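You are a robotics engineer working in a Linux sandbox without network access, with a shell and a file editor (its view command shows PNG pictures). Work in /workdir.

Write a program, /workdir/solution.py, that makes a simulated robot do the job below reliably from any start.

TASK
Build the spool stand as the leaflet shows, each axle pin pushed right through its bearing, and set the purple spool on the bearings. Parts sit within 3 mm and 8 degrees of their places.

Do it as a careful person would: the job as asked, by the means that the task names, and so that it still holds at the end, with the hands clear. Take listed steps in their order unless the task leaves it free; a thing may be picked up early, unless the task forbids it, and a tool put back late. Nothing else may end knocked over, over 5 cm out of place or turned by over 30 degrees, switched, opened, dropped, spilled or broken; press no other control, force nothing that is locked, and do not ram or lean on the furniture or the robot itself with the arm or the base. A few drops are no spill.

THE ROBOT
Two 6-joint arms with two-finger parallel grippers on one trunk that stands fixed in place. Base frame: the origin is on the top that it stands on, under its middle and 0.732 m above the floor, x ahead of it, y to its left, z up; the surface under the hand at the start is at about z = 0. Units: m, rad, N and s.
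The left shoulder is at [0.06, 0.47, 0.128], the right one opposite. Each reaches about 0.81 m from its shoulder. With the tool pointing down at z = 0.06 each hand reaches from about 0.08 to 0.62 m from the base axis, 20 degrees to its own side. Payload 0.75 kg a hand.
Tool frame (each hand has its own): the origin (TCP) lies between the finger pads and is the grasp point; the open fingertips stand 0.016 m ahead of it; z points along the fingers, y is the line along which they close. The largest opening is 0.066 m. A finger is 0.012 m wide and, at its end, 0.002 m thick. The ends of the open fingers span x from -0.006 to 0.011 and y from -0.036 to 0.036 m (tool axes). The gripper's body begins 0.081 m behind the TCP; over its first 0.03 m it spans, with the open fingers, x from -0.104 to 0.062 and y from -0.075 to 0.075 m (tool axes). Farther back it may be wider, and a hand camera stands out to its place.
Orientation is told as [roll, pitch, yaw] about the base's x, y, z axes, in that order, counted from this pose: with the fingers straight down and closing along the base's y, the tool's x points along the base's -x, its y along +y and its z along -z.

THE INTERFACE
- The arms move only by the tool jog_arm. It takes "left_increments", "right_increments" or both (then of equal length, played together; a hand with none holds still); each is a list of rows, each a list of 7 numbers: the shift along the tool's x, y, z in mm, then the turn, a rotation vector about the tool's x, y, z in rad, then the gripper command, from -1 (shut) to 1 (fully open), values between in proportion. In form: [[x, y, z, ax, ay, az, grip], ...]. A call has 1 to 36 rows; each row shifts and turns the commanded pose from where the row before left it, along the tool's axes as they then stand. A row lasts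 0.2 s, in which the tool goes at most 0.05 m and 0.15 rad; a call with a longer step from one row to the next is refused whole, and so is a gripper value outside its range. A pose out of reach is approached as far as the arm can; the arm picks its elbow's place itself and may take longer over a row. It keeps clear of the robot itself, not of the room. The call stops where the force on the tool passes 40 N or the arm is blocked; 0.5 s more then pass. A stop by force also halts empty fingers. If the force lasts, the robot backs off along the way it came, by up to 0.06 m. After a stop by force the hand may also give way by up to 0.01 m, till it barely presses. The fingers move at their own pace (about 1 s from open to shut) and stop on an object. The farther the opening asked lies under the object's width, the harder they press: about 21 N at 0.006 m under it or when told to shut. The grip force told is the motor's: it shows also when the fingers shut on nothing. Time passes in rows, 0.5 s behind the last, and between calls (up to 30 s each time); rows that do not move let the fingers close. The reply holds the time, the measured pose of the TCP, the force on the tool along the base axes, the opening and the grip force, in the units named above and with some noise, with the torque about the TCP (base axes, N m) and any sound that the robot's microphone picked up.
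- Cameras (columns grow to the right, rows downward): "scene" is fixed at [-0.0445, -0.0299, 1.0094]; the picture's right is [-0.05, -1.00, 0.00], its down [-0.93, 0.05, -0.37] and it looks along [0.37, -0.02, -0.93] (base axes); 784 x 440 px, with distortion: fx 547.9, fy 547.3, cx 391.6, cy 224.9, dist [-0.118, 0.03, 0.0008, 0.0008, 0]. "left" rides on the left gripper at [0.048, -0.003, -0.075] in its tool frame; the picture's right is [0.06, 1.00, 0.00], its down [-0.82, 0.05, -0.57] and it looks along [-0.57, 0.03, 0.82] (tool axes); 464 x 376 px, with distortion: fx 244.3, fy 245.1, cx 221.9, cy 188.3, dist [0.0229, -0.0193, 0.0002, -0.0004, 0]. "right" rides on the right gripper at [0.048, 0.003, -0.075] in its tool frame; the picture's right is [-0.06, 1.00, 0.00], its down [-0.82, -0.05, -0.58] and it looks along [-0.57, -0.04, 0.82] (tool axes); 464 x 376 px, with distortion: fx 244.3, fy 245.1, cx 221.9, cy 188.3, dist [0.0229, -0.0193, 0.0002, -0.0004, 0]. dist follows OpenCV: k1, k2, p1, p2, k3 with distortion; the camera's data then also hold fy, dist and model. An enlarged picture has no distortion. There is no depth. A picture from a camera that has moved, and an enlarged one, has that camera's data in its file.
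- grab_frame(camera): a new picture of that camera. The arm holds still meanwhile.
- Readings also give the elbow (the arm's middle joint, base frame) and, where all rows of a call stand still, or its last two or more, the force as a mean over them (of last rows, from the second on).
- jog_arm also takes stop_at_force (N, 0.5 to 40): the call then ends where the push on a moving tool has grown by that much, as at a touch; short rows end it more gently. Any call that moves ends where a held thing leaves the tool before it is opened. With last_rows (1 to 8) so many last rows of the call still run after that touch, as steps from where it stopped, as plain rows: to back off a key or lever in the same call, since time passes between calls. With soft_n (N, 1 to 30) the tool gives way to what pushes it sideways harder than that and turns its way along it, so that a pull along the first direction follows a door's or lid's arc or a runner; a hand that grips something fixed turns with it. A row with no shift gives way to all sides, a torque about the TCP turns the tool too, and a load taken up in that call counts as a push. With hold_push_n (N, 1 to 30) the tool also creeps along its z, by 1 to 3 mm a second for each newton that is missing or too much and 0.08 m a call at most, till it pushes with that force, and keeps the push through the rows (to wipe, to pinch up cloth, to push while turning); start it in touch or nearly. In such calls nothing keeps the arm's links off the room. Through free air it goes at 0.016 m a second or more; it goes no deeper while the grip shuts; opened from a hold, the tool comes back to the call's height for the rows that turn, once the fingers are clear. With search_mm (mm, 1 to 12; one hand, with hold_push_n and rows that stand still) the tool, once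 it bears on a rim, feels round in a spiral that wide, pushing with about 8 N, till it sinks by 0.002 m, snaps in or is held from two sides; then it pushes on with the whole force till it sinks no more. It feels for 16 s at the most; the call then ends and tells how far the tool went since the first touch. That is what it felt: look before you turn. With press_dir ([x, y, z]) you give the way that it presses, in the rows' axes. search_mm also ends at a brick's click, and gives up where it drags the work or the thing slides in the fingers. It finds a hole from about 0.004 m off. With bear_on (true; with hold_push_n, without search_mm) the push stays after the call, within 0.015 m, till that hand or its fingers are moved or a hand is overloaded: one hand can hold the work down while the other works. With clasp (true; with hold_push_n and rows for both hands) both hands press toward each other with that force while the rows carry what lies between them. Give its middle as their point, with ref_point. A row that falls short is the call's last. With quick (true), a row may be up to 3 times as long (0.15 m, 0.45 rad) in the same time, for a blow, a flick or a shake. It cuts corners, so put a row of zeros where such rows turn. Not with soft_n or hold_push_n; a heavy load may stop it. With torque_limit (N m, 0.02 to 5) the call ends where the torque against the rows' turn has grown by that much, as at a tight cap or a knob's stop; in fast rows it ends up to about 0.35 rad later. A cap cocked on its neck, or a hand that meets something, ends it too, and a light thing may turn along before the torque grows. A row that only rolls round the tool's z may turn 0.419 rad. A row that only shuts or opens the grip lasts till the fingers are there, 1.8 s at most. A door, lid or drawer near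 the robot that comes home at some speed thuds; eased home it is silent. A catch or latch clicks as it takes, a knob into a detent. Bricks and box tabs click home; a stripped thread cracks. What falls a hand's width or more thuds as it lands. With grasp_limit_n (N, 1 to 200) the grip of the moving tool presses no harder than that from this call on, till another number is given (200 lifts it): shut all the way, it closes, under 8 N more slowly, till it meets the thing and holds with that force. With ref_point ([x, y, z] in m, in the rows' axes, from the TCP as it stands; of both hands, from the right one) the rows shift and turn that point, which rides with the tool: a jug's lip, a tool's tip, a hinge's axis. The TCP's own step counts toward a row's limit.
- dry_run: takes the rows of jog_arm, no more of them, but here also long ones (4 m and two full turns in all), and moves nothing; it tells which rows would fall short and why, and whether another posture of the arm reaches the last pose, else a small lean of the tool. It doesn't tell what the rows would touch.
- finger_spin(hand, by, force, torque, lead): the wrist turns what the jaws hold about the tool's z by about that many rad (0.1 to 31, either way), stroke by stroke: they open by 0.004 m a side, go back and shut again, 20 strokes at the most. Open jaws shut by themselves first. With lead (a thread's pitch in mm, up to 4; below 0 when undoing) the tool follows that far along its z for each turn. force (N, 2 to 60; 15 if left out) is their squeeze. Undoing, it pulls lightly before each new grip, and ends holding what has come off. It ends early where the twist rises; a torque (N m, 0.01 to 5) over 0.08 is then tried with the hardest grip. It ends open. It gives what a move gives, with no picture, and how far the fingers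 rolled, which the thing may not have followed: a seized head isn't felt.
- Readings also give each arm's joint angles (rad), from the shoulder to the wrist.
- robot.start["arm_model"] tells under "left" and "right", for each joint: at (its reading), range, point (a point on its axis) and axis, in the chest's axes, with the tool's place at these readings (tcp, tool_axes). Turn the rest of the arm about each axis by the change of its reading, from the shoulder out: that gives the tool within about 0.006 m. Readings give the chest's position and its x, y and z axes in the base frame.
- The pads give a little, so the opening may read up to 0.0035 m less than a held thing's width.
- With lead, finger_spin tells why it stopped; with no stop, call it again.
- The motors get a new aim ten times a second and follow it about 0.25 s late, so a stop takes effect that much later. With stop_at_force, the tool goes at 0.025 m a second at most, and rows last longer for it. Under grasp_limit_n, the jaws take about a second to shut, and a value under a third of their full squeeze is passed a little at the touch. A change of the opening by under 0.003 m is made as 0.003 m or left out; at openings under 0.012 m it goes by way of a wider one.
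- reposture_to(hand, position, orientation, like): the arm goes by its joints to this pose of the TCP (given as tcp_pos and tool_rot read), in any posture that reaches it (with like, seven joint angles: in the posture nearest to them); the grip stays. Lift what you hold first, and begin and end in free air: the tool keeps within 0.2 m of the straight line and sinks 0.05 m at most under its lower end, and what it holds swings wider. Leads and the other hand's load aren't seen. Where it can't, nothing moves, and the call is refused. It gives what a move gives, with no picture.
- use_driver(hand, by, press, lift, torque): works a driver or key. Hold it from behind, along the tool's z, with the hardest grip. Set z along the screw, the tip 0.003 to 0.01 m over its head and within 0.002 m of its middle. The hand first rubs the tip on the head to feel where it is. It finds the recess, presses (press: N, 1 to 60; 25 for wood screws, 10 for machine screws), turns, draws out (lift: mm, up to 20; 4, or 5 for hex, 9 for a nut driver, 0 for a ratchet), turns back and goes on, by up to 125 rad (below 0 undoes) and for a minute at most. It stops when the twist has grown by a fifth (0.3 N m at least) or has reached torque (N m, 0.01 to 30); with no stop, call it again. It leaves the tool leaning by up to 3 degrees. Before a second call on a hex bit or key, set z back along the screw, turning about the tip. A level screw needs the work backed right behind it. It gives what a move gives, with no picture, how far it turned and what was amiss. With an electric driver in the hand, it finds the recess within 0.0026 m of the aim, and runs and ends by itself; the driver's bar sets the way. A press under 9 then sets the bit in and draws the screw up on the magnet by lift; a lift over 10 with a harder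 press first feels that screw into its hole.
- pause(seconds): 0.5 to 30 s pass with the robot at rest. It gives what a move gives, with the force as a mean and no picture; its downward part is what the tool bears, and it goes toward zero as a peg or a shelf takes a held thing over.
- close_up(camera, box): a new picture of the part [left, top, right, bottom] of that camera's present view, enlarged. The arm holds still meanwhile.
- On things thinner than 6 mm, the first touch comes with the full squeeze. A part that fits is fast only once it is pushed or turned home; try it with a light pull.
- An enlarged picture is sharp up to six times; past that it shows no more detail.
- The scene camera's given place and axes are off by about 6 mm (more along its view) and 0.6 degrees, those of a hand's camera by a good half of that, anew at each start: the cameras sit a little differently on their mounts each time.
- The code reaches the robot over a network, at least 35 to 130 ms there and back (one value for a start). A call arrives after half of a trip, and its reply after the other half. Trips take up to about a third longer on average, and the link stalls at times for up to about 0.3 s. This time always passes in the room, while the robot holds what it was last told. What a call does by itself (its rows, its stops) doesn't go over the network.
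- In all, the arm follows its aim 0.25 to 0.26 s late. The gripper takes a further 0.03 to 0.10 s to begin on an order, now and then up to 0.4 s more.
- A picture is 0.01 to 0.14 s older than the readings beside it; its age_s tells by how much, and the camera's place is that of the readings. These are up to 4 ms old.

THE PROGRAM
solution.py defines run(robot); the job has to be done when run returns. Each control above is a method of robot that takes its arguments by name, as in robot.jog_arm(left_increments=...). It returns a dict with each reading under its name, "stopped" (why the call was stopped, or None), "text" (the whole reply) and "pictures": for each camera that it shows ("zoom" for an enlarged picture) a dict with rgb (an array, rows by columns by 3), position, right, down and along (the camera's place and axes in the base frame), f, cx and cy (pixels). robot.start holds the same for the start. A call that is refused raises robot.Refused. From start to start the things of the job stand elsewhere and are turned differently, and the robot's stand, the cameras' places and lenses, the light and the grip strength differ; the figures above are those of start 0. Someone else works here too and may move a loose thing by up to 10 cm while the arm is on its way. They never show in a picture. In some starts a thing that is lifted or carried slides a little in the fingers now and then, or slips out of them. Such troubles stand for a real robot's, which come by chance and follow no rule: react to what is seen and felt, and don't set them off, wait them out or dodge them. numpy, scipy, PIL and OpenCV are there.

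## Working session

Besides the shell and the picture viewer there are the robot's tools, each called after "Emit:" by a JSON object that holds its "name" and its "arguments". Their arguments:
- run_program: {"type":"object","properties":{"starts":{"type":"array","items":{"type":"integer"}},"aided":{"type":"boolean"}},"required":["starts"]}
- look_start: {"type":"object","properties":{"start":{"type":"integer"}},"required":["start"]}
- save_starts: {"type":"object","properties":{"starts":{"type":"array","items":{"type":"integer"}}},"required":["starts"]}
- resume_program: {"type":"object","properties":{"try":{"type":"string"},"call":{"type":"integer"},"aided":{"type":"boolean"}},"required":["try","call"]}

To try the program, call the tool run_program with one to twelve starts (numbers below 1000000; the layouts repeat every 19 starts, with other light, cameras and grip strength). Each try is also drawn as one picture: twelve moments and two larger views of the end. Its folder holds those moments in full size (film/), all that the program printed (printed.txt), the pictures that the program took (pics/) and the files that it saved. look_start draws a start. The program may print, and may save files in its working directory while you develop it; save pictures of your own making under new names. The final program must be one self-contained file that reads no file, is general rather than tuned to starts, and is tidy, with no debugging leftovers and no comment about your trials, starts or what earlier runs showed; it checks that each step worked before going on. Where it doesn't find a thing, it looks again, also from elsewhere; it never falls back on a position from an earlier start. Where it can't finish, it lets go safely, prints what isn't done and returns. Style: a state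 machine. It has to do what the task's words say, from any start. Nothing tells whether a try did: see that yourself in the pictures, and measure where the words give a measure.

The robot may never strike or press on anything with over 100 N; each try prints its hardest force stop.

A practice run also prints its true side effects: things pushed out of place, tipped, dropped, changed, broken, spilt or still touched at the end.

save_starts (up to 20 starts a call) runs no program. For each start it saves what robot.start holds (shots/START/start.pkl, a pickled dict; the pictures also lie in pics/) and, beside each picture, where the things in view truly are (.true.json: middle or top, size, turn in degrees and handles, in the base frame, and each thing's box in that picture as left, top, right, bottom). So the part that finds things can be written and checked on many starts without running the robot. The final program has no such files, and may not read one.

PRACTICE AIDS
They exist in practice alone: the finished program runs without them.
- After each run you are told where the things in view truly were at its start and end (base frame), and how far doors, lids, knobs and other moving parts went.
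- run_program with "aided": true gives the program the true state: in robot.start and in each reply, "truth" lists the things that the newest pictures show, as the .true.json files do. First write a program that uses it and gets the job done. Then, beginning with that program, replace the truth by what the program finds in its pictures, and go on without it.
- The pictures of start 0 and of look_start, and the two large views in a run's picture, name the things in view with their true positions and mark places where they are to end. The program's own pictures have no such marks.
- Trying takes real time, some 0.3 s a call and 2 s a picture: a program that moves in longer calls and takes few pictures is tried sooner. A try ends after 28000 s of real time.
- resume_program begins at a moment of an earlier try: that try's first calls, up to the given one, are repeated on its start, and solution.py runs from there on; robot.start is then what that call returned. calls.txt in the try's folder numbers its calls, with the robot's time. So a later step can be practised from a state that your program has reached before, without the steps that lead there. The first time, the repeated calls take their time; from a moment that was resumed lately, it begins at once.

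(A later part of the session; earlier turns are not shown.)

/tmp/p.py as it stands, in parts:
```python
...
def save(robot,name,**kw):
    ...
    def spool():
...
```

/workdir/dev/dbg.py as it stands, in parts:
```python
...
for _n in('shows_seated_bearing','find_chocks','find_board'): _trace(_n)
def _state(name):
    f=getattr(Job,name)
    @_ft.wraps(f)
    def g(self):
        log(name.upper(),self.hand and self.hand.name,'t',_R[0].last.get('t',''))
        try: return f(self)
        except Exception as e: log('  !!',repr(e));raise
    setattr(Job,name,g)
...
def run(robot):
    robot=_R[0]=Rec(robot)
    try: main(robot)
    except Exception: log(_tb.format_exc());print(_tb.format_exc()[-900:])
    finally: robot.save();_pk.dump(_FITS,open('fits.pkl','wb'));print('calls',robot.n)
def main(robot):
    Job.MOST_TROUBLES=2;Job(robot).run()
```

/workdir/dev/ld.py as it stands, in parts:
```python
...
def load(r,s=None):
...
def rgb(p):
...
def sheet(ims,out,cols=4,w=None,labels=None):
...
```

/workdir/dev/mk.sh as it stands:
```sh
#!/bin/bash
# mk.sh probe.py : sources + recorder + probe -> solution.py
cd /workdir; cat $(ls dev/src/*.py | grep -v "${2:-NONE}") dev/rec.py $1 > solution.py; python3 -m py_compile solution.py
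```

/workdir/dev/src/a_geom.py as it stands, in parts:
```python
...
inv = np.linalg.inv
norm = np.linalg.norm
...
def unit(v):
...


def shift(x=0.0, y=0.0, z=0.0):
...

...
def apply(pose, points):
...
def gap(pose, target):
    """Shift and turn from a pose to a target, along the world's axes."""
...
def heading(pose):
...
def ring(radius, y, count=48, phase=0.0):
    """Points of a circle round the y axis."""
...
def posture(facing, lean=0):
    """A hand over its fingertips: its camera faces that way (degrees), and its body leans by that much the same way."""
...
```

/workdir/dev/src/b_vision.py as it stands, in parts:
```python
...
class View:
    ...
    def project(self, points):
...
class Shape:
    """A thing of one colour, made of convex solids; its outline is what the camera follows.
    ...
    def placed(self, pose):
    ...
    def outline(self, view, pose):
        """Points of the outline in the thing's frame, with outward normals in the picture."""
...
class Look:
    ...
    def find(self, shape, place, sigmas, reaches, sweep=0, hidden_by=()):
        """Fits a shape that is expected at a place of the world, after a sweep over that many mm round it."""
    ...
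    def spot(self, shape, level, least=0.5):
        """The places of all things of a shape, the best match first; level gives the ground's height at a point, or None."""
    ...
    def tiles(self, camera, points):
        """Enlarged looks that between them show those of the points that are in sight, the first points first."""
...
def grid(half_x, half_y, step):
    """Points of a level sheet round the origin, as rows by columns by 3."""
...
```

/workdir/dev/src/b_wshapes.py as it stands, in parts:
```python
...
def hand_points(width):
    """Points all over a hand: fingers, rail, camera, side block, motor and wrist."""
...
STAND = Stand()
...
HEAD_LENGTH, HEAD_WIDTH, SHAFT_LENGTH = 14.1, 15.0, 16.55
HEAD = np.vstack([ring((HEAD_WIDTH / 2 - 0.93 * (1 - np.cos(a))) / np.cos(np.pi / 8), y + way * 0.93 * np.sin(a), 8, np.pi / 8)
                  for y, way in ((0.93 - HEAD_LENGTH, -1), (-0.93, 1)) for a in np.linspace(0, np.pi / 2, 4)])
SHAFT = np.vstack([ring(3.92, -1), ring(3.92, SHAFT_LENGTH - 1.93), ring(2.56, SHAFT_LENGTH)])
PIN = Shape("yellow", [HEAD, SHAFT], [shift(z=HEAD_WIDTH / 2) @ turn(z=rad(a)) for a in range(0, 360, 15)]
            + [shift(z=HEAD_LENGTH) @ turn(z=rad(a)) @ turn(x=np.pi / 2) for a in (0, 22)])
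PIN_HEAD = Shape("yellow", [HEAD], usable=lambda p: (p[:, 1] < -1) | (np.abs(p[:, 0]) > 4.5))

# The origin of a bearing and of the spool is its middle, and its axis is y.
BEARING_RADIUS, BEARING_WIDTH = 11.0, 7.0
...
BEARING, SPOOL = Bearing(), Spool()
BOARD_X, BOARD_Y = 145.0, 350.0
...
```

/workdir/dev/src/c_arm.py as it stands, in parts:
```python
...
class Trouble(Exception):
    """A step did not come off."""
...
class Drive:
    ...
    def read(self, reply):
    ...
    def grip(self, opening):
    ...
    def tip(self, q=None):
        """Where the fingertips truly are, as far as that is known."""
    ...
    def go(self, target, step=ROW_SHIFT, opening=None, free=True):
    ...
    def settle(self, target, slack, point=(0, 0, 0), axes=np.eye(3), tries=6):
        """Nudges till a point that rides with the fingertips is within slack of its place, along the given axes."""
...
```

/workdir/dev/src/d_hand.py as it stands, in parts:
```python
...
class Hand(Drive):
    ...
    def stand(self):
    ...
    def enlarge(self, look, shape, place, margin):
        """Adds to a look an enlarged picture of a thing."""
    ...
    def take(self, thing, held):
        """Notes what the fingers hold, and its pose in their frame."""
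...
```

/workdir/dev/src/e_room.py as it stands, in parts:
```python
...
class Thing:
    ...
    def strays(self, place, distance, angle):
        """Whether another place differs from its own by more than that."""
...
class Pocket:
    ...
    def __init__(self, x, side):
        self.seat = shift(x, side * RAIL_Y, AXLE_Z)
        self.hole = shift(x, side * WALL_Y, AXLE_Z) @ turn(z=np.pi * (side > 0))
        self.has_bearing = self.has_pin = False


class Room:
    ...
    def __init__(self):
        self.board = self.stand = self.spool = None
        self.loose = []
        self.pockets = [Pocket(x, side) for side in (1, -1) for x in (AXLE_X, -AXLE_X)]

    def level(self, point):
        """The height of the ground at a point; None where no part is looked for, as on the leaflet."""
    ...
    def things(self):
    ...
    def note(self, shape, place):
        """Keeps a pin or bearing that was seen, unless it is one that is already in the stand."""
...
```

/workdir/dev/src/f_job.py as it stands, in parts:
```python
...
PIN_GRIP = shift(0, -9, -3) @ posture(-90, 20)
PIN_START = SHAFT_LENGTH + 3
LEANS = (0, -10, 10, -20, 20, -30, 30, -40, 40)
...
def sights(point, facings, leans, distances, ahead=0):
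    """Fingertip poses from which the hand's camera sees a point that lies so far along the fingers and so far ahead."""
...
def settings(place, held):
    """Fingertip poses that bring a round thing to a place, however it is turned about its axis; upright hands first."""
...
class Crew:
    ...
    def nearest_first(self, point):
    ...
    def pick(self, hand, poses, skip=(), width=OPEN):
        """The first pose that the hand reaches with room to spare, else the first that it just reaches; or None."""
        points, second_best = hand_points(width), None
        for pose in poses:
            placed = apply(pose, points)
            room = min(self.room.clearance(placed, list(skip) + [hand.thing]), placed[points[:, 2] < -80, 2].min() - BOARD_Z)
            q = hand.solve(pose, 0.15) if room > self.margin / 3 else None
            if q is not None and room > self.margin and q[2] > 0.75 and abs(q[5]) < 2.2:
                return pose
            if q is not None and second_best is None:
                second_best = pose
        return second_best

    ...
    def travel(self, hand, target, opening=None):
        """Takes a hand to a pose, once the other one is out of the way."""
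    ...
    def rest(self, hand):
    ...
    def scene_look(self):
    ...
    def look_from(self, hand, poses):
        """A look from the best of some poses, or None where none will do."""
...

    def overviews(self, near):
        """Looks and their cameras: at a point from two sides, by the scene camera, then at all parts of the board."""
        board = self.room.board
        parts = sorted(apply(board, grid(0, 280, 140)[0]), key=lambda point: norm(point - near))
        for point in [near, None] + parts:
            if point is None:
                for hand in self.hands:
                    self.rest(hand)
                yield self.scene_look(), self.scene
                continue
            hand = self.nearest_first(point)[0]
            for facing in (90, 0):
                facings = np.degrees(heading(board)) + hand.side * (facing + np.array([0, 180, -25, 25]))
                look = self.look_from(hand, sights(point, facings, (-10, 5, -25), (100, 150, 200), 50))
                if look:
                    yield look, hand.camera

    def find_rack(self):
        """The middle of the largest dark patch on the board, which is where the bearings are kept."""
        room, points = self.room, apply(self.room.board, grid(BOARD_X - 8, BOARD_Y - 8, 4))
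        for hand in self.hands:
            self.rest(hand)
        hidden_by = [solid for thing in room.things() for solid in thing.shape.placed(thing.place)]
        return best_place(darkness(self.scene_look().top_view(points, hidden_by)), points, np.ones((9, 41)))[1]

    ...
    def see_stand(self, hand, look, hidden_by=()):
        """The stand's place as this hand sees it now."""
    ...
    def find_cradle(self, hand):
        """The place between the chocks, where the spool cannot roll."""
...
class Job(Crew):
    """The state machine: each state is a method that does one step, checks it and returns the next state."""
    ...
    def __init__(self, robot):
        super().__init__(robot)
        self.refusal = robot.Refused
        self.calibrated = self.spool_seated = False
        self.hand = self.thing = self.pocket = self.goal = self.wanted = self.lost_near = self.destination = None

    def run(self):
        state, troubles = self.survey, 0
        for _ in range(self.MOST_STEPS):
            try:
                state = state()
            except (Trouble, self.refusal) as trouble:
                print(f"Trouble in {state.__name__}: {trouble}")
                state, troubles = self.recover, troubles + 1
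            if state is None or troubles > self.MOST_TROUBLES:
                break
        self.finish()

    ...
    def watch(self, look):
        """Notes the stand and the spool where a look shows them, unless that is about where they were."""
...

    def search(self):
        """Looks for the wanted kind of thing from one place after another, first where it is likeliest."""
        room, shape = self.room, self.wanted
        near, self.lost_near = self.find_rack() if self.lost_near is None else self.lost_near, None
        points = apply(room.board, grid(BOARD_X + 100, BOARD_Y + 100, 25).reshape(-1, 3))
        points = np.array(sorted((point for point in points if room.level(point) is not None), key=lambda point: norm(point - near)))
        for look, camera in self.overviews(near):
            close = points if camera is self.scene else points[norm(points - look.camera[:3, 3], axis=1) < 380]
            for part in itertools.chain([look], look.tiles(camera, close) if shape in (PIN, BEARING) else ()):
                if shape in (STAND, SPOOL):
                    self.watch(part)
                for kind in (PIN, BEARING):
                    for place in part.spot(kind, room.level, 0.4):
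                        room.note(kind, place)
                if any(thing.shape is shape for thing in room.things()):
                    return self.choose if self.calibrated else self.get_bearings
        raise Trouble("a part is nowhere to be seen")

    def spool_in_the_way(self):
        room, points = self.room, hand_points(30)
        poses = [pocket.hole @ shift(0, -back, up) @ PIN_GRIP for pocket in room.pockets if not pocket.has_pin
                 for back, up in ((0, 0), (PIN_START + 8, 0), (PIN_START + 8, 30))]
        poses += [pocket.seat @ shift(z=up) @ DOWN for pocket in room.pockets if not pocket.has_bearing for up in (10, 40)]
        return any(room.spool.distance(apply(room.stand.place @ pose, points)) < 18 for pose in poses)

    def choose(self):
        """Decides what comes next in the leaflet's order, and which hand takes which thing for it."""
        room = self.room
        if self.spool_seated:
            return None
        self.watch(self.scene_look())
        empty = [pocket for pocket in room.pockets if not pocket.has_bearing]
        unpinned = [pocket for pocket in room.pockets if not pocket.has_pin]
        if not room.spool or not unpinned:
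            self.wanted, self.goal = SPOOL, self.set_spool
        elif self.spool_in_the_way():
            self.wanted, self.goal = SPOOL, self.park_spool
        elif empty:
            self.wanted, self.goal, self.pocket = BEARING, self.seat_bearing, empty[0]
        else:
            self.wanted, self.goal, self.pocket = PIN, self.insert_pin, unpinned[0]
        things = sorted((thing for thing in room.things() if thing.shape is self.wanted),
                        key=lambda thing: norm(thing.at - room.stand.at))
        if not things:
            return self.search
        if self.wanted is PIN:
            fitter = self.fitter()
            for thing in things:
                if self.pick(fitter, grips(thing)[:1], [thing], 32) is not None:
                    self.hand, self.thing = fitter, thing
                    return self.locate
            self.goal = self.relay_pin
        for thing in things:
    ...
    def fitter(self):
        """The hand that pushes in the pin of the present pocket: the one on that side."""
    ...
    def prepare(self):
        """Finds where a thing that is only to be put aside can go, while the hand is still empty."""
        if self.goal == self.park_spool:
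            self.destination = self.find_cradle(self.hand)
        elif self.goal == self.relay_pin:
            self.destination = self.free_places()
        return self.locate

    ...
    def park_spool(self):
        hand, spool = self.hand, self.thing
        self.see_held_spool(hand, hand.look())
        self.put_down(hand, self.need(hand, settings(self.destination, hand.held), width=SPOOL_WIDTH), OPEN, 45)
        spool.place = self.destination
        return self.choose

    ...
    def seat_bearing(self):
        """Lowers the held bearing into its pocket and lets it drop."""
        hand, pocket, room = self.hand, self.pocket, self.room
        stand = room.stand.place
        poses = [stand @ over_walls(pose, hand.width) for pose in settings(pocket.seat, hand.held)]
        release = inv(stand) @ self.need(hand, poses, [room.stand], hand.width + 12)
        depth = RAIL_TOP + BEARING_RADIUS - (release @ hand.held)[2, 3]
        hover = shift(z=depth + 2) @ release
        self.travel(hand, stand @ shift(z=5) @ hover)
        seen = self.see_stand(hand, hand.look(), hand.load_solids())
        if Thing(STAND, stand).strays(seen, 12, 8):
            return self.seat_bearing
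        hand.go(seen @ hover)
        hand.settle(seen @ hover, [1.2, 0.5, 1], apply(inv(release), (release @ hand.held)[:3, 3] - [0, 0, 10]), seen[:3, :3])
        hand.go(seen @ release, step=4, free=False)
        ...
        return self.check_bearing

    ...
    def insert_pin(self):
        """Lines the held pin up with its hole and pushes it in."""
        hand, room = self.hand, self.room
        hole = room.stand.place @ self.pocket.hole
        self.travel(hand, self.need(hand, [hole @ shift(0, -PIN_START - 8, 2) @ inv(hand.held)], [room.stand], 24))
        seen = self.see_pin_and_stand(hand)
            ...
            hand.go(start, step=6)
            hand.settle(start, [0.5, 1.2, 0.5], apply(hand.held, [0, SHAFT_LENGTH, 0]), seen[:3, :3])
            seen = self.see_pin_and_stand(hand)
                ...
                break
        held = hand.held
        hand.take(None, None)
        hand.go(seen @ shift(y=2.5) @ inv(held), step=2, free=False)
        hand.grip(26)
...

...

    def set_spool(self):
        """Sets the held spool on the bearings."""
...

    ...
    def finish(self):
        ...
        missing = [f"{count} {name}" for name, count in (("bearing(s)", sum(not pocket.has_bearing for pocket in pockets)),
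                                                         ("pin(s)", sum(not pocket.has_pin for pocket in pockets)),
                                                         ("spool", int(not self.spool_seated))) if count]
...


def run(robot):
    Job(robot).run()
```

```bash
cd /workdir; grep -v "find stand\|find spool" runs/014_start5/trace.txt | sed -n 8,135p | cut -c1-200
```

```text
24 CHOOSE None t 
25 SEARCH None t 
27   rack [387.11 186.74   9.  ]
29    spot pin [(272, 267, 16, -90), (273, 215, 16, -90)]
29    spot bearing []
30    spot pin []
30    spot bearing [(386, 217, 20, 0), (386, 169, 20, 0)]
30 CHOOSE None t 
31 PREPARE left t 
31 LOCATE left t 
34    spot bearing [(386, 168, 20, 0)]
34    find bearing 0.7 109 at [385.9 169.   19.4  -0.4  -0.    0.1] moved [ 0.1  0.9 -0.6 -0.4 -0.   0.1]
34 GRASP left t 
36    settle True [-0.3 -0.1 -0.6 -0.1  0.   0. ] q [0.74 0.43 1.62 0.01 1.09 0.68]
37    grip 0 -> 6.8
38    go [ 0.2 -0.7  0.7 -0.1 -0.2  0. ] w 6.8 [-1.3 -0.5 -3.2]
38 SEAT_BEARING left t 73.1
44    settle True [ 0.   0.   0.3  0.6  0.1 -0. ] q [1.01 0.8  0.87 0.01 1.47 0.94]
45    go [ 0.1 -1.5  1.2 -0.3 -0.2 -0. ] w 6.8 [-11.6  17.9  -5.7]
46    grip 20 -> 19.7
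47 CHECK_BEARING left t 85.3
49    shows_seated_bearing True [0. 1.]
49 CHOOSE left t 
50 PREPARE left t 
50 LOCATE left t 
53    spot bearing [(385, 216, 20, 0)]
53    find bearing 0.7 108 at [385.7 217.1  19.6  -0.4  -0.    0.7] moved [ 0.2  1.1 -0.4 -0.4 -0.   0.7]
53 GRASP left t 
56    settle True [-0.4 -0.9  0.6  0.1 -0.  -0. ] q [0.65 0.34 1.77 0.01 1.03 0.6 ]
57    grip 0 -> 6.8
58    go [-1.3  0.4  0.8  0.3  0.1 -0.2] w 6.8 [ 9.2 -6.9  0.7]
58 SEAT_BEARING left t 101.4
61    settle True [-0.2  0.2 -0.2  0.   0.1  0.1] q [1.13 0.65 1.15 0.01 1.34 1.07]
62    go [-0.  -0.3  2.  -0.1 -0.  -0. ] w 6.8 [-3.9  7.  -3.3]
63    grip 20 -> 19.7
64 CHECK_BEARING left t 110.5
66    shows_seated_bearing True [0. 1.]
66 CHOOSE left t 
67    spot stand []
67 SEARCH left t 
69   rack [387.11 186.74   9.  ]
71    spot pin [(273, 266, 16, -90), (273, 215, 16, -90)]
71    spot bearing []
72    spot pin []
72    spot bearing [(387, 118, 12, 'up')]
72 CHOOSE left t 
73 PREPARE left t 
73 LOCATE left t 
76    spot bearing [(386, 120, 20, 0)]
76    find bearing 0.69 114 at [386.3 120.3  19.1  -0.5  -0.    0.1] moved [ 0.1  0.7 -0.9 -0.5 -0.   0.1]
76 CHOOSE left t 
77 PREPARE left t 
77 LOCATE left t 
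80    spot bearing [(386, 120, 20, 0)]
80    find bearing 0.69 107 at [386.4 120.6  19.3  -0.5  -0.    0.3] moved [ 0.1  0.8 -0.7 -0.5 -0.   0.3]
80 GRASP left t 
83    settle True [ 0.4 -0.6 -0.6 -0.3  0.2 -0.2] q [0.82 0.53 1.45 0.   1.17 0.76]
84    grip 0 -> 6.8
85    go [ 0.3 -0.2  0.1 -0.1  0.1 -0.2] w 6.8 [ 10.4 -12.1   1.9]
85 SEAT_BEARING left t 139.9
90    settle True [0.2 0.3 0.1 0.1 0.2 0.1] q [ 1.15  0.87  0.77 -0.25  1.39 -2.02]
91    go [-0.2  0.3 -1.3  0.1  0.2  0.1] w 6.8 [-1.8  4.8 -1.9]
92    grip 20 -> 19.7
93 CHECK_BEARING left t 155.1
95    shows_seated_bearing True [0.01 1.  ]
95 CHOOSE left t 
96    spot stand []
96 SEARCH left t 
98   rack [387.11 186.74   9.  ]
100    spot pin [(273, 267, 17, -90), (273, 215, 16, -90)]
100    spot bearing []
101    spot pin []
101    spot bearing []
102    spot pin []
102    spot bearing []
103    spot pin []
103    spot bearing []
104    spot pin [(273, 215, 16, -90), (272, 267, 16, -90)]
104    spot bearing []
105    spot pin []
105    spot bearing []
106    spot pin []
106    spot bearing []
107    spot pin []
107    spot bearing []
108    spot pin [(273, 215, 16, -90), (272, 267, 16, -90)]
108    spot bearing []
109    spot pin []
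109    spot bearing []
111    spot pin [(275, 267, 16, -90), (281, 163, 23, 'up'), (280, 214, 23, 'up')]
111    spot bearing []
112    spot pin []
112    spot bearing []
113    spot pin [(276, 214, 16, -90), (281, 163, 23, 'up')]
113    spot bearing []
114    spot pin []
114    spot bearing []
115    spot pin []
115    spot bearing []
116    spot pin [(274, 267, 16, -90), (276, 214, 16, -90), (281, 163, 23, 'up')]
116    spot bearing []
117    spot pin [(281, 163, 23, 'up')]
117    spot bearing []
118    spot pin [(281, 163, 23, 'up')]
118    spot bearing []
119    spot pin []
119    spot bearing []
121    spot pin [(268, 112, 23, 'up'), (271, 165, 16, -90), (270, 270, 16, -105), (270, 217, 16, -90)]
121    spot bearing []
122    spot pin [(271, 216, 16, -90), (271, 269, 16, -90), (272, 164, 16, -90)]
122    spot bearing []
123    spot pin []
123    spot bearing []
124    spot pin [(271, 111, 16, -90), (271, 164, 16, -90), (271, 216, 16, -90), (270, 269, 16, -90)]
124    spot bearing []
125    spot pin []
125    spot bearing []
126    spot pin [(271, 269, 16, -90), (272, 216, 16, -90)]
126    spot bearing []
127    spot pin [(271, 111, 16, -90)]
127    spot bearing []
128    spot pin [(271, 216, 16, -90), (270, 269, 16, -90), (270, 164, 16, -90)]
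128    spot bearing []
129    spot pin [(271, 111, 16, -90), (263, 168, 16, 0)]
129    spot bearing []
130    spot pin []
130    spot bearing []
131    spot pin []
```

```bash
cd /workdir; sed -n '/^1[4-9][0-9] CHOOSE/,$p' runs/014_start5/trace.txt | grep -v "spot pin\|spot bearing" | head -120 | cut -c1-190; cat > dev/pc.py <<'E'
# pc.py run start cols width call...  -> sheet of the pictures of those calls
import sys;sys.path.insert(0,'dev')
from ld import *
st,log,P=load(sys.argv[1],sys.argv[2]);cs=[int(a) for a in sys.argv[5:]];Q=[p for c in cs for p in P if p['call']==c]
sheet([rgb(p)['rgb'] for p in Q],'/tmp/a.png',int(sys.argv[3]),int(sys.argv[4]) or None,[f"c{p['call']} {p['camera']}" for p in Q])
E
python3 dev/pc.py 14 5 4 400 29 30 34 72 101 102 103 49
```

```text
165 CHOOSE left t 
166    find stand 1.0 49 at [316.8 -23.2   9.   -0.   -0.    0.4] moved [ 0.  -0.5  0.  -0.  -0.   0.4]
166    find spool 0.95 39 at [ 350.4 -341.    79.     0.1   -0.   -23.7] moved [-0.6 -0.  -0.   0.1  0.  -3.7]
166 PREPARE left t 
166 LOCATE left t 
169    find bearing 0.68 101 at [385.6 267.3  19.7  -0.   -0.    0.3] moved [-0.2 -0.9 -0.3 -0.  -0.   0.3]
169 CHOOSE left t 
170    find stand 1.0 49 at [316.8 -23.2   9.   -0.   -0.    0.4] moved [-0.1 -0.3  0.  -0.  -0.   0.4]
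170    find spool 0.97 37 at [ 350.4 -341.    79.     0.    -0.   -23.7] moved [-0.5 -0.1 -0.   0.   0.  -3.7]
170 PREPARE left t 
170 LOCATE left t 
173    find bearing 0.72 111 at [385.8 264.3  19.   -0.5  -0.   -0.2] moved [ 0.1  0.6 -1.  -0.5 -0.  -0.2]
173 GRASP left t 
175    settle True [-0.2 -0.7  0.  -0.2 -0.1 -0.2] q [0.56 0.27 1.89 0.   0.99 0.5 ]
176    grip 0 -> 6.8
177    go [ 1.  -0.2  0.7  0.1  0.1 -0.1] w 6.8 [ 1.3 -2.4 -0.2]
177 SEAT_BEARING left t 236.3
179    find stand 0.82 296 at [317.7 -22.9   8.9   0.1   0.2   0.3] moved [-0.5  0.5 -0.1  0.1  0.2  0. ]
182    settle True [-0.2 -0.  -0.5  0.   0.  -0. ] q [1.16 0.85 0.77 0.01 1.52 1.1 ]
183    go [-0.4  0.4  1.7  0.1  0.  -0.1] w 6.8 [-3.3  6.1 -2.9]
184    grip 20 -> 19.7
185 CHECK_BEARING left t 248.2
186    find stand 0.89 384 at [317.7 -23.3   8.9   0.1   0.2   0.4] moved [-0.1 -0.3 -0.1  0.1  0.2  0.1]
187    shows_seated_bearing True [0.03 1.  ]
187 CHOOSE left t 
188    spot stand []
188    find spool 0.97 38 at [ 350.7 -341.    79.     0.1   -0.   -23.5] moved [-0.6  0.1 -0.   0.1  0.  -3.5]
188 LOCATE left t 
191    find pin 1.0 176 at [272.5 109.4  18.    0.2   0.1 -90. ] moved [-0.1  0.1  1.5  0.   0.2 -0. ]
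191 GRASP left t 
193    settle True [-0.1  0.7  0.7  0.1 -0.   0.1] q [ 1.23  0.29  1.93 -0.44  0.84 -1.69]
194    grip 0 -> 14.3
195    go [ 0.2 -1.9  0.8 -0.1  0.2 -0.2] w 14.3 [-1.3  3.7 -3.6]
195 INSERT_PIN left t 263.2
199    find pin 0.97 152 at [ 353.9   36.2   29.5    0.1    0.8 -179. ] moved [-0.  -1.6 -0.8 -0.8  0.   0.4]
199    find stand 0.99 524 at [318.  -23.3   9.9  -0.   -0.1   0.4] moved [ 0.2  0.1  0.9 -0.  -0.1 -0. ]
199   pin in hand [-0.  -2.  -0.2 -0.8  0.   0.4] tip at hole [ -0.4 -11.3   1.6] [-0.5  0.   0.6]
206    settle False [ 1.  -0.3  0.3 -0.2  0.1 -0.1] q [0.89 0.49 1.56 0.31 0.83 2.21]
208    find pin 0.97 152 at [ 353.    27.6   28.1    0.2    1.1 -179.5] moved [ 0.  -0.   0.1 -0.8  0.  -0.1]
208    find stand 0.99 613 at [317.8 -23.1   9.6  -0.2  -0.1   0.4] moved [-0.2  0.1  0.6 -0.2 -0.1  0. ]
208   pin in hand [-0.  -2.  -0.1 -1.5  0.1  0.3] tip at hole [ 0.4 -2.4  0.5] [-1.   0.1  0.1]
209    go [-0.3 -0.  -0.4  0.1 -0.1 -0. ] w 14.3 [ 2.9 -3.1  0.3]
210    grip 26 -> 26.2
211 CHECK_PIN left t 288.5
212    find stand 1.0 442 at [317.8 -27.4   9.5  -0.3   0.   -1.4] moved [ 0.  -4.4  0.5 -0.3  0.  -1.8]
213    find head 1.0 112 at [354.    5.3  27.3  -9.4   0.7 179.6] moved [ 0.6 -1.9  0.2  0.1  6.   1.2]
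213   !! Trouble('the pin is not home')
213 RECOVER left t 
214    go [-0.7  0.2  1.  -0.1 -0.2  0.2] w 26.2 [ 4.3 -6.6  0.5]
214 SURVEY left t 290.5
216    find stand 0.98 48 at [317.  -27.7   9.    0.   -0.   -1.4] moved [ 1.2  0.7  0.   0.  -0.  -1.4]
216    find spool 0.97 38 at [ 350.8 -341.    79.     0.1   -0.   -23.6] moved [-0.9 -0.1 -0.   0.1  0.  -3.6]
216 CHOOSE left t 
217    find stand 0.98 47 at [317.  -27.7   9.    0.   -0.   -1.5] moved [ 1.2  0.7  0.   0.  -0.  -1.5]
217    find spool 0.97 38 at [ 350.8 -341.    79.     0.1   -0.   -23.5] moved [-0.4 -0.  -0.   0.1  0.  -3.5]
217 LOCATE left t 
220    find pin 1.0 178 at [272.3 161.5  18.1  -0.1   0.  -90. ] moved [-0.   0.1  1.6 -0.1 -0.1 -0. ]
220 GRASP left t 
222    settle True [-0.3 -0.9 -0.6 -0.2  0.2  0.1] q [ 1.18  0.16  2.13 -0.47  0.77 -1.7 ]
223    grip 0 -> 14.3
224    go [-0.3 -1.4  1.4 -0.4  0.2  0.3] w 14.3 [-0.7  0.2 -0.9]
224 INSERT_PIN left t 310.6
228    find pin 0.71 110 at [357.9  31.   34.2  -0.3   9.2 179. ] moved [-0.  -1.8  0.2  5.  -0.2  0.6]
228    find stand 0.96 509 at [317.9 -28.5   9.2  -0.1  -0.   -1.9] moved [ 0.2 -1.3  0.2 -0.1 -0.  -0.4]
228   pin in hand [-0.  -2.2 -0.5  5.  -0.2  0.6] tip at hole [ -2.4 -12.8   8.9] [5.8 0.3 1.1]
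235    settle True [ 0.  -0.6 -0.5  0.3  0.9 -0.6] q [0.92 0.55 1.44 0.2  0.94 2.29]
237    find pin 0.73 111 at [356.   20.9  31.   -1.   14.9 178.2] moved [-0.   0.   2.8  9.2 -0.2  0.2]
237    find stand 0.93 442 at [314.6 -37.4   9.3  -0.1  -0.   -5.6] moved [-3.  -9.1  0.3 -0.1 -0.  -3.7]
237   pin in hand [-0.  -2.4  2.3 14.2 -0.4  0.8] tip at hole [ -0.8 -14.4   6.6] [9.5 1.1 4.4]
242    settle True [-0.1 -0.4 -0.3 -0.   0.9 -0.1] q [0.97 0.67 1.21 0.06 1.18 2.34]
244    find pin 0.7 105 at [355.6   9.2  29.6  -0.8  10.6 173.6] moved [ 0.1 -0.   1.5  6.9 -0.2 -0.7]
244    find stand 0.88 398 at [310.8 -47.2   9.6  -0.2  -0.2  -8.8] moved [ -2.8 -10.1   0.6  -0.1  -0.2  -3.3]
244   pin in hand [ 0.1 -2.8  3.7 21.1 -0.4  0.1] tip at hole [ -0.5 -14.7   4.1] [6.8 0.9 2.8]
250    settle True [-0.  -0.6 -0.4 -0.1  0.5 -0.4] q [ 1.01  0.79  0.98 -0.02  1.37  2.37]
252    find pin 0.66 94 at [354.6  -2.3  28.9  -0.3   8.7 170.6] moved [ 0.1 -0.3  0.7  5.8 -0.1 -0.7]
252    find stand 0.81 345 at [307.2 -54.9   9.    0.1  -0.  -12.9] moved [-2.5 -8.3  0.   0.1 -0.  -4. ]
252   pin in hand [ 0.2 -3.3  4.2 26.8 -0.4 -0.5] tip at hole [  0.4 -14.    3.4] [5.9 0.8 3.6]
255    settle True [ 0.2  0.8 -0.2  0.6 -0.   0.2] q [ 1.05  0.92  0.73 -0.08  1.56  2.33]
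257    find pin 0.6 80 at [353.6 -14.2  28.2   0.8  11.3 166.5] moved [ 0.  -0.7  0.5  7.1  0.1 -0.1]
257    find stand 0.77 394 at [303.4 -62.5   9.5   0.1  -0.2 -16.2] moved [-2.  -8.2  0.5  0.1 -0.2 -3.3]
257   pin in hand [ 0.2 -4.2  4.4 33.9 -0.3 -0.5] tip at hole [  0.2 -12.6   2.9] [7.8 0.3 3. ]
257   !! Trouble('the left hand cannot reach [348. -37.  24.]')
257 RECOVER left t 
258    grip 28 -> 28.2
259    go [ 2.1 -0.2 -0.9 -0.1 -0.   0.3] w 28.2 [-13.9  25.   -6.1]
259 SURVEY left t 352.6
261    find stand 1.0 45 at [302.2 -63.2   9.    0.    0.  -16.4] moved [ 0.8 -0.4  0.   0.   0.  -1.4]
261    find spool 1.0 37 at [ 350.6 -341.2   79.     0.1   -0.   -23.7] moved [-0.8  0.2  0.   0.1  0.  -3.7]
261 CHOOSE left t 
262    find stand 1.0 45 at [302.2 -63.3   9.    0.    0.  -16.4] moved [ 0.8 -0.5  0.   0.   0.  -1.4]
262    find spool 0.97 38 at [ 350.7 -341.    79.     0.1   -0.   -23.5] moved [-0.7  0.1  0.   0.1  0.  -3.5]
262 PREPARE right t 
265    find_chocks 0.6921202 0
265   cradle [  94.4 -175.4   70.     0.     0.    16.2]
265 LOCATE right t 
267    find spool 0.99 113 at [ 348.2 -339.2   79.    -0.4    0.1  -24.3] moved [ 0.1 -0.4 -0.  -0.4 -0.  -4.3]
267 GRASP right t 
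269    settle True [ 0.4 -0.3  1.7  0.2 -0.4  0. ] q [ 0.42 -0.08  1.98 -0.01  1.26  0.85]
270    grip 0 -> 49.6
271    go [-0.  -0.7  3.2  0.2 -0.2 -0. ] w 49.6 [-1.4 -0.5 -7.7]
271 PARK_SPOOL right t 374.4
272    find spool 1.0 114 at [ 349.2 -339.1  100.3   -0.     0.2  -24.2] moved [ 0.5  0.2  0.9  0.2  0.  -0.1]
273    settle True [-0.2  0.5  1.4  0.1 -0.  -0.2] q [ 0.64  0.02  1.8  -0.01  1.32  0.64]
274    go [-1.   0.  -2.4 -0.1  0.5 -0.1] w 49.6 [5.  5.9 7.5]
275    grip 66 -> 66.0
276 CHOOSE right t 382.6
277    find stand 1.0 45 at [302.2 -63.2   9.    0.    0.  -16.5] moved [ 0.9 -0.4  0.   0.   0.  -1.5]
277    spot spool []
277 PREPARE right t 
280    find_chocks 0.15100352 0
282    find_chocks 0.15100352 0
284    find_chocks 0.15100352 0
284   !! Trouble('the chocks for the spool are not to be seen')
284 FINISH right t 
```

```bash
cd /workdir; python3 dev/pc.py 14 5 4 420 30 34 72 101 191 208 212 213; python3 - <<'E'
import sys;sys.path.insert(0,'dev')
from ld import *
st,log,P=load(14,5)
for p in P:
    if p['call'] in (188,207,212,213,216,217):
        print(p['call'],[(t['name'][:5],t['centre'],t['yaw'],t['tilt']) for t in p['truth'] if t['name'] in('axle pin','stand base','ball bearing') and abs(t['centre'][1]-.0)<.03+(t['name']=='stand base')])
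E
```

```text
188 [('ball ', [0.279, -0.001, 0.026], 2.0, 90), ('stand', [0.316, -0.024, 0.022], -90.0, 0)]
207 [('ball ', [0.279, -0.001, 0.026], 2.0, 90), ('ball ', [0.351, -0.001, 0.026], 1.0, 90), ('axle ', [0.351, 0.025, 0.026], -180.0, 91), ('stand', [0.316, -0.024, 0.022], -90.0, 0)]
212 [('ball ', [0.28, -0.004, 0.026], 0.0, 90), ('ball ', [0.352, -0.006, 0.026], -1.0, 90), ('axle ', [0.352, 0.002, 0.026], 180.0, 90), ('stand', [0.316, -0.028, 0.022], -92.0, 0)]
213 [('ball ', [0.28, -0.004, 0.026], 0.0, 90), ('ball ', [0.352, -0.006, 0.026], -1.0, 90), ('axle ', [0.352, 0.002, 0.026], 180.0, 90), ('stand', [0.316, -0.028, 0.022], -92.0, 0)]
216 [('ball ', [0.28, -0.004, 0.026], 0.0, 90), ('ball ', [0.352, -0.006, 0.026], -1.0, 90), ('axle ', [0.352, 0.002, 0.026], 180.0, 90)]
217 [('ball ', [0.28, -0.004, 0.026], 0.0, 90), ('ball ', [0.352, -0.006, 0.026], -1.0, 90), ('axle ', [0.352, 0.002, 0.026], 180.0, 90)]
```

View /tmp/a.png

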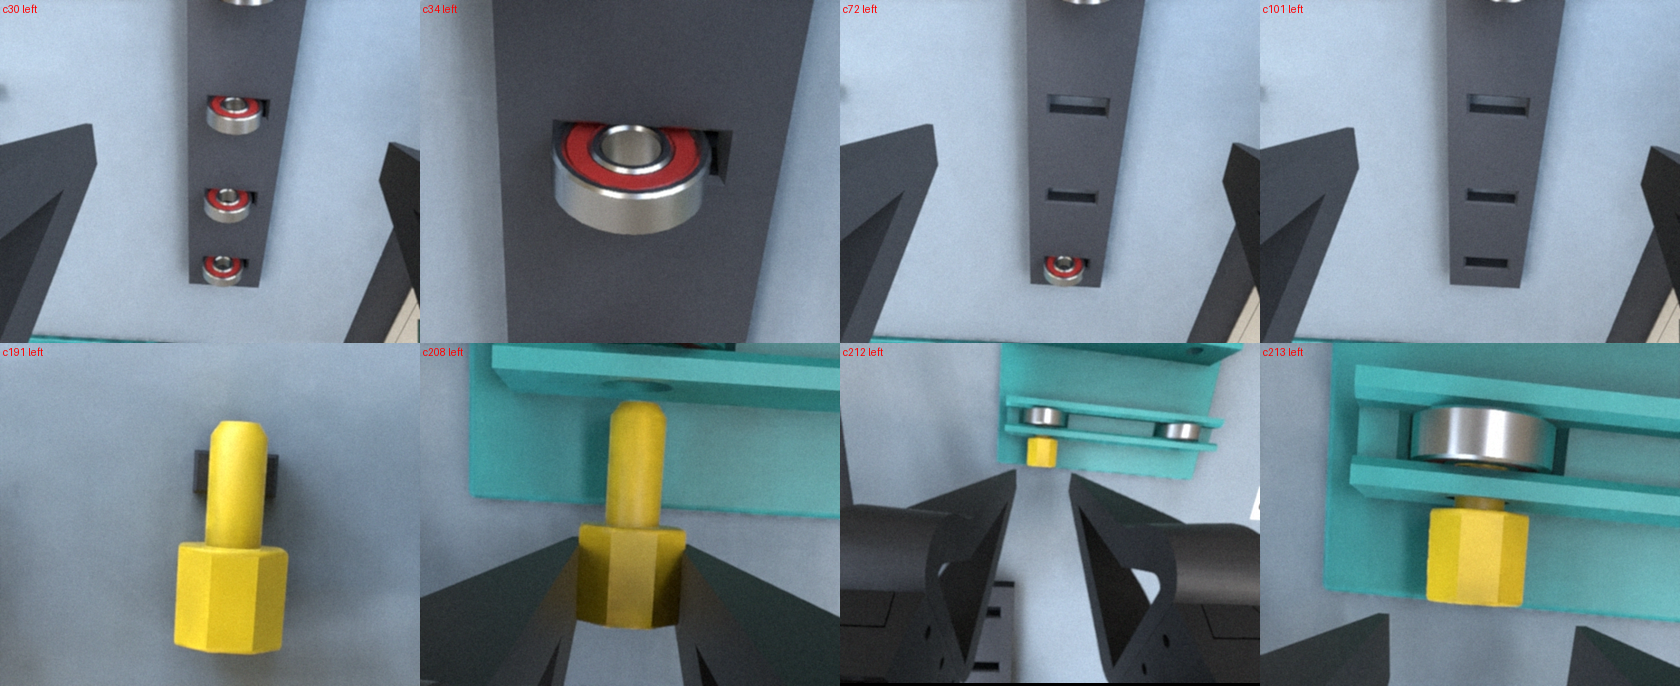

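```bash
cd /workdir; python3 - <<'E'
p='dev/src/e_room.py';s=open(p).read()
s=s.replace("        self.has_bearing = self.has_pin = False","        self.has_bearing = self.has_pin = self.pin_home = False\n        self.pin_gap = 0.0")
s=s.replace("self.board = self.stand = self.spool = None","self.board = self.stand = self.spool = self.cradle = None")
open(p,'w').write(s)

p='dev/src/b_wshapes.py';s=open(p).read()
a=s.index('PIN_HEAD = Shape(');b=s.index('# The origin of a bearing')
s=s[:a]+'''

class PinHead(Shape):
    """The head of a pin that is in its hole; the edges of its top flat tell how it is turned."""

    def __init__(self):
        super().__init__("yellow", [HEAD], usable=lambda p: (p[:, 1] < -1) | (np.abs(p[:, 0]) > 4.5))

    def edges(self, view, pose):
        corners = ring(HEAD_WIDTH / 2 / np.cos(np.pi / 8), 0, 8, np.pi / 8)
        corners = corners[corners @ unit(inv(pose)[:3, 3] * [1, 0, 1]) > 5]
        points = np.array([corner - [0, y, 0] for corner in corners for y in np.linspace(2, HEAD_LENGTH - 2, 15)])
        way = unit(view.project(apply(pose, points + [0, 0.1, 0])) - view.project(apply(pose, points)))
        inner = points, np.c_[way[:, 1], -way[:, 0]], np.zeros(len(points), bool)
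        return tuple(np.concatenate(pair) for pair in zip(self.outline(view, pose), inner))


PIN_HEAD = PinHead()

'''+s[b:]
open(p,'w').write(s)

p='dev/src/f_job.py';s=open(p).read()
s=s.replace("abs(q[5]) < 2.2","abs(q[5]) < 2.6")
a=s.index('    def overviews(');b=s.index('    def find_rack(')
s=s[:a]+'''    def overviews(self, aims):
        """Looks and their cameras: by the scene camera, then by the hands' at each of some points from two sides."""
        for hand in self.hands:
            self.rest(hand)
        yield self.scene_look(), self.scene
        for aim, facing in itertools.product(aims, (90, 0)):
            hand = self.nearest_first(aim)[0]
            facings = np.degrees(heading(self.room.board)) + hand.side * (facing + np.array([0, 180, -25, 25]))
            look = self.look_from(hand, sights(aim, facings, (-10, 5, -25), (110, 160, 210), 80))
            if look:
                yield look, hand.camera

'''+s[b:]
a=s.index('    def search(self)');b=s.index('    def spool_in_the_way(')
s=s[:a]+'''    def search(self):
        """Looks for the wanted kind of thing from one place after another: first where it is likeliest, then all over."""
        room, shape = self.room, self.wanted
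        near, self.lost_near = self.find_rack() if self.lost_near is None else self.lost_near, None
        points = apply(room.board, grid(BOARD_X + 100, BOARD_Y + 100, 25).reshape(-1, 3))
        points = np.array(sorted((point for point in points if room.level(point) is not None), key=lambda point: norm(point - near)))
        all_over = sorted(apply(room.board, grid(0, 280, 140)[0]), key=lambda point: norm(point - near))
        for aims, within in (([near], points[norm(points - near, axis=1) < 100]), (all_over, points)):
            for look, camera in self.overviews(aims):
                close = within if camera is self.scene else within[norm(within - look.camera[:3, 3], axis=1) < 400]
                for part in itertools.chain([look], look.tiles(camera, close) if shape in (PIN, BEARING) else ()):
                    if shape in (STAND, SPOOL):
                        self.watch(part)
                    else:
                        for place in part.spot(shape, room.level, 0.4):
                            room.note(shape, place)
                    if any(thing.shape is shape for thing in room.things()):
                        return self.choose if self.calibrated else self.get_bearings
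        raise Trouble("a part is nowhere to be seen")

'''+s[b:]
s=s.replace('''        room, points = self.room, hand_points(30)
''','''        room, points = self.room, hand_points(30)
        if room.cradle is not None and not room.spool.strays(room.cradle, 30, 20):
            return False
''')
s=s.replace("for pocket in room.pockets if not pocket.has_pin\n","for pocket in room.pockets if not pocket.pin_home\n")
s=s.replace("unpinned = [pocket for pocket in room.pockets if not pocket.has_pin]","unpinned = [pocket for pocket in room.pockets if not pocket.pin_home]")
s=s.replace('''            self.wanted, self.goal, self.pocket = PIN, self.insert_pin, unpinned[0]
''','''            self.wanted, self.goal, self.pocket = PIN, self.insert_pin, unpinned[0]
            if self.pocket.has_pin:
                self.hand = self.fitter()
                return self.check_pin
''')
s=s.replace('''        if self.goal == self.park_spool:
            self.destination = self.find_cradle(self.hand)
''','''        if self.goal == self.park_spool and self.room.cradle is None:
            self.room.cradle = self.find_cradle(self.hand)
''')
s=s.replace("settings(self.destination, hand.held)","settings(self.room.cradle, hand.held)").replace("spool.place = self.destination","spool.place = self.room.cradle")
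s=s.replace("self.destination","self.bare")
a=s.index('        held = hand.held\n        hand.take(None, None)\n        hand.go(seen @ shift(y=2.5)');b=s.index('    def set_spool(')
s=s[:a]+'''        pin, held = hand.thing, hand.held
        hand.take(None, None)
        pocket.has_pin = True
        hand.go(seen @ shift(y=1.5) @ inv(held), step=2, free=False)
        seen = self.see_stand(hand, hand.look(), PIN.placed(hand.tip() @ held)) @ pocket.hole
        if (inv(seen) @ hand.tip() @ held)[1, 3] < -8:
            hand.go(hand.tip() @ held @ shift(y=-PIN_START) @ inv(held), step=3, free=False)
            hand.take(pin, held)
            pocket.has_pin = False
            raise Trouble("the pin pushed the stand along and did not go in")
        hand.grip(26)
        hand.go(seen @ PIN_SIGHT, step=8)
        return self.check_pin

    def check_pin(self):
        """Measures the gap between the pin's head and the wall."""
        hand, pocket, room = self.hand, self.pocket, self.room
        hole = room.stand.place @ pocket.hole
        if norm(gap(hand.tip(), hole @ PIN_SIGHT)[:3]) > 10:
            self.travel(hand, hole @ PIN_SIGHT, 26)
        look = hand.look()
        hole = self.see_stand(hand, look, PIN.placed(hole)[:1]) @ pocket.hole
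        hand.enlarge(look, PIN, hole @ shift(y=-4), 10)
        fit = look.find(PIN_HEAD, hole, [1, 8, 1, 0.03, 0.2, 0.03], [3, 2, 1, 1], 18)
        off = (inv(hole) @ fit.place)[:3, 3]
        pocket.has_pin = fit.support > 0.6 and norm(off[::2]) < 3.5
        pocket.pin_gap, pocket.pin_home = -off[1], pocket.has_pin and off[1] > -0.8
        if not pocket.has_pin:
            self.lost_near = hole[:3, 3]
            raise Trouble("the pin is not in its hole")
        return self.choose if pocket.pin_home else self.push_pin_home

    def push_pin_home(self):
        """Pushes on the end of the pin's head with the shut fingertips."""
        hand, pocket = self.hand, self.pocket
        pocket.pushes += 1
        if pocket.pushes > 4:
            raise Trouble("the pin does not go home")
        touch = self.room.stand.place @ pocket.hole @ shift(0, -HEAD_LENGTH, 0.5) @ posture(-90, 20) @ shift(x=-5)
        back = shift(*(self.room.stand.place @ pocket.hole)[:3, 1] * -(pocket.pin_gap + 7))
        hand.go(shift(z=22) @ back @ touch, opening=1)
        hand.go(back @ touch, step=6)
        hand.settle(back @ touch, [1, 1, 1])
        hand.go(shift(*unit(-back[:3, 3]) * 1.5) @ touch, step=2, free=False)
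        hand.go(back @ touch, step=4)
        hand.go(shift(z=22) @ back @ touch, opening=26)
        return self.check_pin

'''+s[b:]
s=s.replace('''        hand, room = self.hand, self.room
        hole = room.stand.place @ self.pocket.hole
''','''        hand, pocket, room = self.hand, self.pocket, self.room
        hole = room.stand.place @ pocket.hole
''')
s=s.replace("[0.5, 1.2, 0.5], apply(hand.held","[0.6, 1.5, 0.6], apply(hand.held")
s=s.replace("PIN_START = SHAFT","PIN_SIGHT = shift(0, -10, 22) @ PIN_GRIP\nPIN_START = SHAFT")
s=s.replace("sum(not pocket.has_pin for","sum(not pocket.pin_home for")
open(p,'w').write(s)
p='dev/src/e_room.py';s=open(p).read()
s=s.replace("self.pin_gap = 0.0","self.pin_gap, self.pushes = 0.0, 0");open(p,'w').write(s)

s=open('dev/dbg.py').read()
s=s.replace("        try: return f(self)","        _checkpoint(self,name)\n        try: return f(self)")
s=s.replace("def _state(name):",'''import io as _io,types as _ty
_CK={}
class _P(_pk.Pickler):
    def persistent_id(s,o):
        if isinstance(o,Rec): return ('robot',)
        if isinstance(o,np.ndarray): return ('none',) if o.size>100000 else None
        if isinstance(o,_ty.MethodType): return ('method',o.__name__)
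        if isinstance(o,type) and o.__name__=='Refused': return ('refused',)
        if isinstance(o,(type,Shape)):
            for k,v in globals().items():
                if v is o: return ('g',k)
def _checkpoint(job,name):
    b=_io.BytesIO();_P(b).dump(job.__dict__);_CK.setdefault(_R[0].n,(name,b.getvalue()))
def restore(robot,run,call):
    import glob
    name,b=_pk.load(open(glob.glob(f'/workdir/runs/{run}')[0]+'/ck.pkl','rb'))[call];job=Job.__new__(Job)
    class U(_pk.Unpickler):
        def persistent_load(s,p): return {'robot':lambda:robot,'none':lambda:None,'method':lambda:getattr(job,p[1]),'refused':lambda:robot.Refused,'g':lambda:globals()[p[1]]}[p[0]]()
    job.__dict__.update(U(_io.BytesIO(b)).load());robot.n=call
    return job,getattr(job,name)
def _state(name):''')
s=s.replace("finally: robot.save();","finally: robot.save();_pk.dump(_CK,open('ck.pkl','wb'));")
open('dev/dbg.py','w').write(s)
p='dev/src/f_job.py';s=open(p).read()
s=s.replace('''    def run(self):
        state, troubles = self.survey, 0
''','''    def run(self, state):
        troubles = 0
''').replace("    Job(robot).run()","    job = Job(robot)\n    job.run(job.survey)")
open(p,'w').write(s)
s=open('dev/dbg.py').read()
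s=s.replace("Job.MOST_TROUBLES=2;Job(robot).run()","Job.MOST_TROUBLES=2;job=Job(robot);job.run(job.survey)")
open('dev/dbg.py','w').write(s)
E
cat > dev/tr.sh <<'E'
#!/bin/bash
# tr.sh run_dir [from_call] [to_call]: compact trace
awk -v a=${2:-0} -v b=${3:-99999} '$1+0>=a && $1+0<=b' /workdir/runs/$1*/trace.txt | grep -v "spot stand \[\]\|spot spool \[\]\|spot bearing \[\]\|spot pin \[\]\| CHOOSE\| PREPARE" | sed 's/  */ /g; s/\[ /[/g; s/\. /  /g;s/  */ /g' | cut -c1-170
E
chmod +x dev/tr.sh; dev/mk.sh dev/dbg.py
```

```text
(no output)
```

Emit:
{"name": "run_program", "arguments": {"starts": [9,5], "aided": true}}

```text
start 9: the program ran to its end; ended at 464 s after 311 calls; force stops 0; side effects: ss axle1 is still touched; picture: runs/015_start9/film.png
truly, at the start (base frame, m): ball bearing middle [0.333, 0.265, 0.02], turned 0.0 degrees; axle pin middle [0.221, 0.265, 0.017], turned -90.0 degrees; ball bearing middle [0.333, 0.217, 0.02], turned 0.0 degrees; axle pin middle [0.221, 0.213, 0.017], turned -90.0 degrees; ball bearing middle [0.333, 0.169, 0.02], turned 0.0 degrees; axle pin middle [0.221, 0.161, 0.017], turned -90.0 degrees; ball bearing middle [0.334, 0.121, 0.02], turned 0.0 degrees; axle pin middle [0.221, 0.109, 0.017], turned -90.0 degrees; small filament spool middle [0.289, -0.156, 0.079], turned 85.0 degrees; stand base middle [0.265, -0.025, 0.022], turned -90.0 degrees; stand kit board middle [0.275, -0.025, 0.009], turned -90.0 degrees; spool stand leaflet middle [0.542, -0.017, 0.133], turned -91.0 degrees
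truly, at the end (base frame, m): ball bearing middle [0.301, -0.01, 0.026], turned 2.0 degrees; axle pin middle [0.275, -0.485, 0.231], turned 92.0 degrees; ball bearing middle [0.302, -0.057, 0.026], turned -178.0 degrees; axle pin middle [0.229, -0.005, 0.026], turned -178.0 degrees; ball bearing middle [0.23, -0.059, 0.026], turned 2.0 degrees; axle pin middle [0.156, 0.123, 0.017], turned -93.0 degrees; ball bearing middle [0.229, -0.012, 0.026], turned 1.0 degrees; axle pin middle [0.301, -0.003, 0.026], turned -178.0 degrees; small filament spool middle [0.294, -0.257, 0.08], turned 93.0 degrees
Trouble in seat_bearing: the bearing did not go into the slot
Trouble in insert_pin: the right hand has no room or reach for its next step
Trouble in insert_pin: the right hand has no room or reach for its next step
Not done: 2 pin(s), 1 spool not in place.
calls 311

start 5: the program ran to its end; ended at 332 s after 423 calls; force stops 0; side effects: none; picture: runs/015_start5/film.png
truly, at the start (base frame, m): ball bearing middle [0.384, 0.265, 0.02], turned 0.0 degrees; axle pin middle [0.271, 0.265, 0.017], turned -90.0 degrees; ball bearing middle [0.384, 0.217, 0.02], turned 0.0 degrees; axle pin middle [0.271, 0.213, 0.017], turned -90.0 degrees; ball bearing middle [0.384, 0.169, 0.02], turned 0.0 degrees; axle pin middle [0.271, 0.161, 0.017], turned -90.0 degrees; ball bearing middle [0.384, 0.121, 0.02], turned 0.0 degrees; axle pin middle [0.271, 0.109, 0.017], turned -90.0 degrees; small filament spool middle [0.348, -0.339, 0.079], turned 66.0 degrees; stand base middle [0.315, -0.025, 0.022], turned -90.0 degrees; stand kit board middle [0.325, -0.025, 0.009], turned -90.0 degrees; spool stand leaflet middle [0.595, 0.07, 0.133],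 turned -89.0 degrees
truly, at the end (base frame, m): ball bearing middle [0.383, 0.265, 0.02], turned 0.0 degrees; axle pin middle [0.271, 0.265, 0.017], turned -90.0 degrees; ball bearing middle [0.383, 0.217, 0.02], turned 0.0 degrees; axle pin middle [0.271, 0.213, 0.017], turned -90.0 degrees; ball bearing middle [0.279, -0.002, 0.026], turned 1.0 degrees; axle pin middle [0.271, 0.161, 0.017], turned -90.0 degrees; ball bearing middle [0.351, -0.001, 0.026], turned 1.0 degrees; axle pin middle [0.271, 0.109, 0.017], turned -90.0 degrees; small filament spool middle [0.348, -0.339, 0.079], turned 66.0 degrees
Trouble in seat_bearing: the bearing did not go into the slot
Trouble in search: a part is nowhere to be seen
Trouble in search: a part is nowhere to be seen
Not done: 2 bearing(s), 4 pin(s), 1 spool not in place.
calls 423
```

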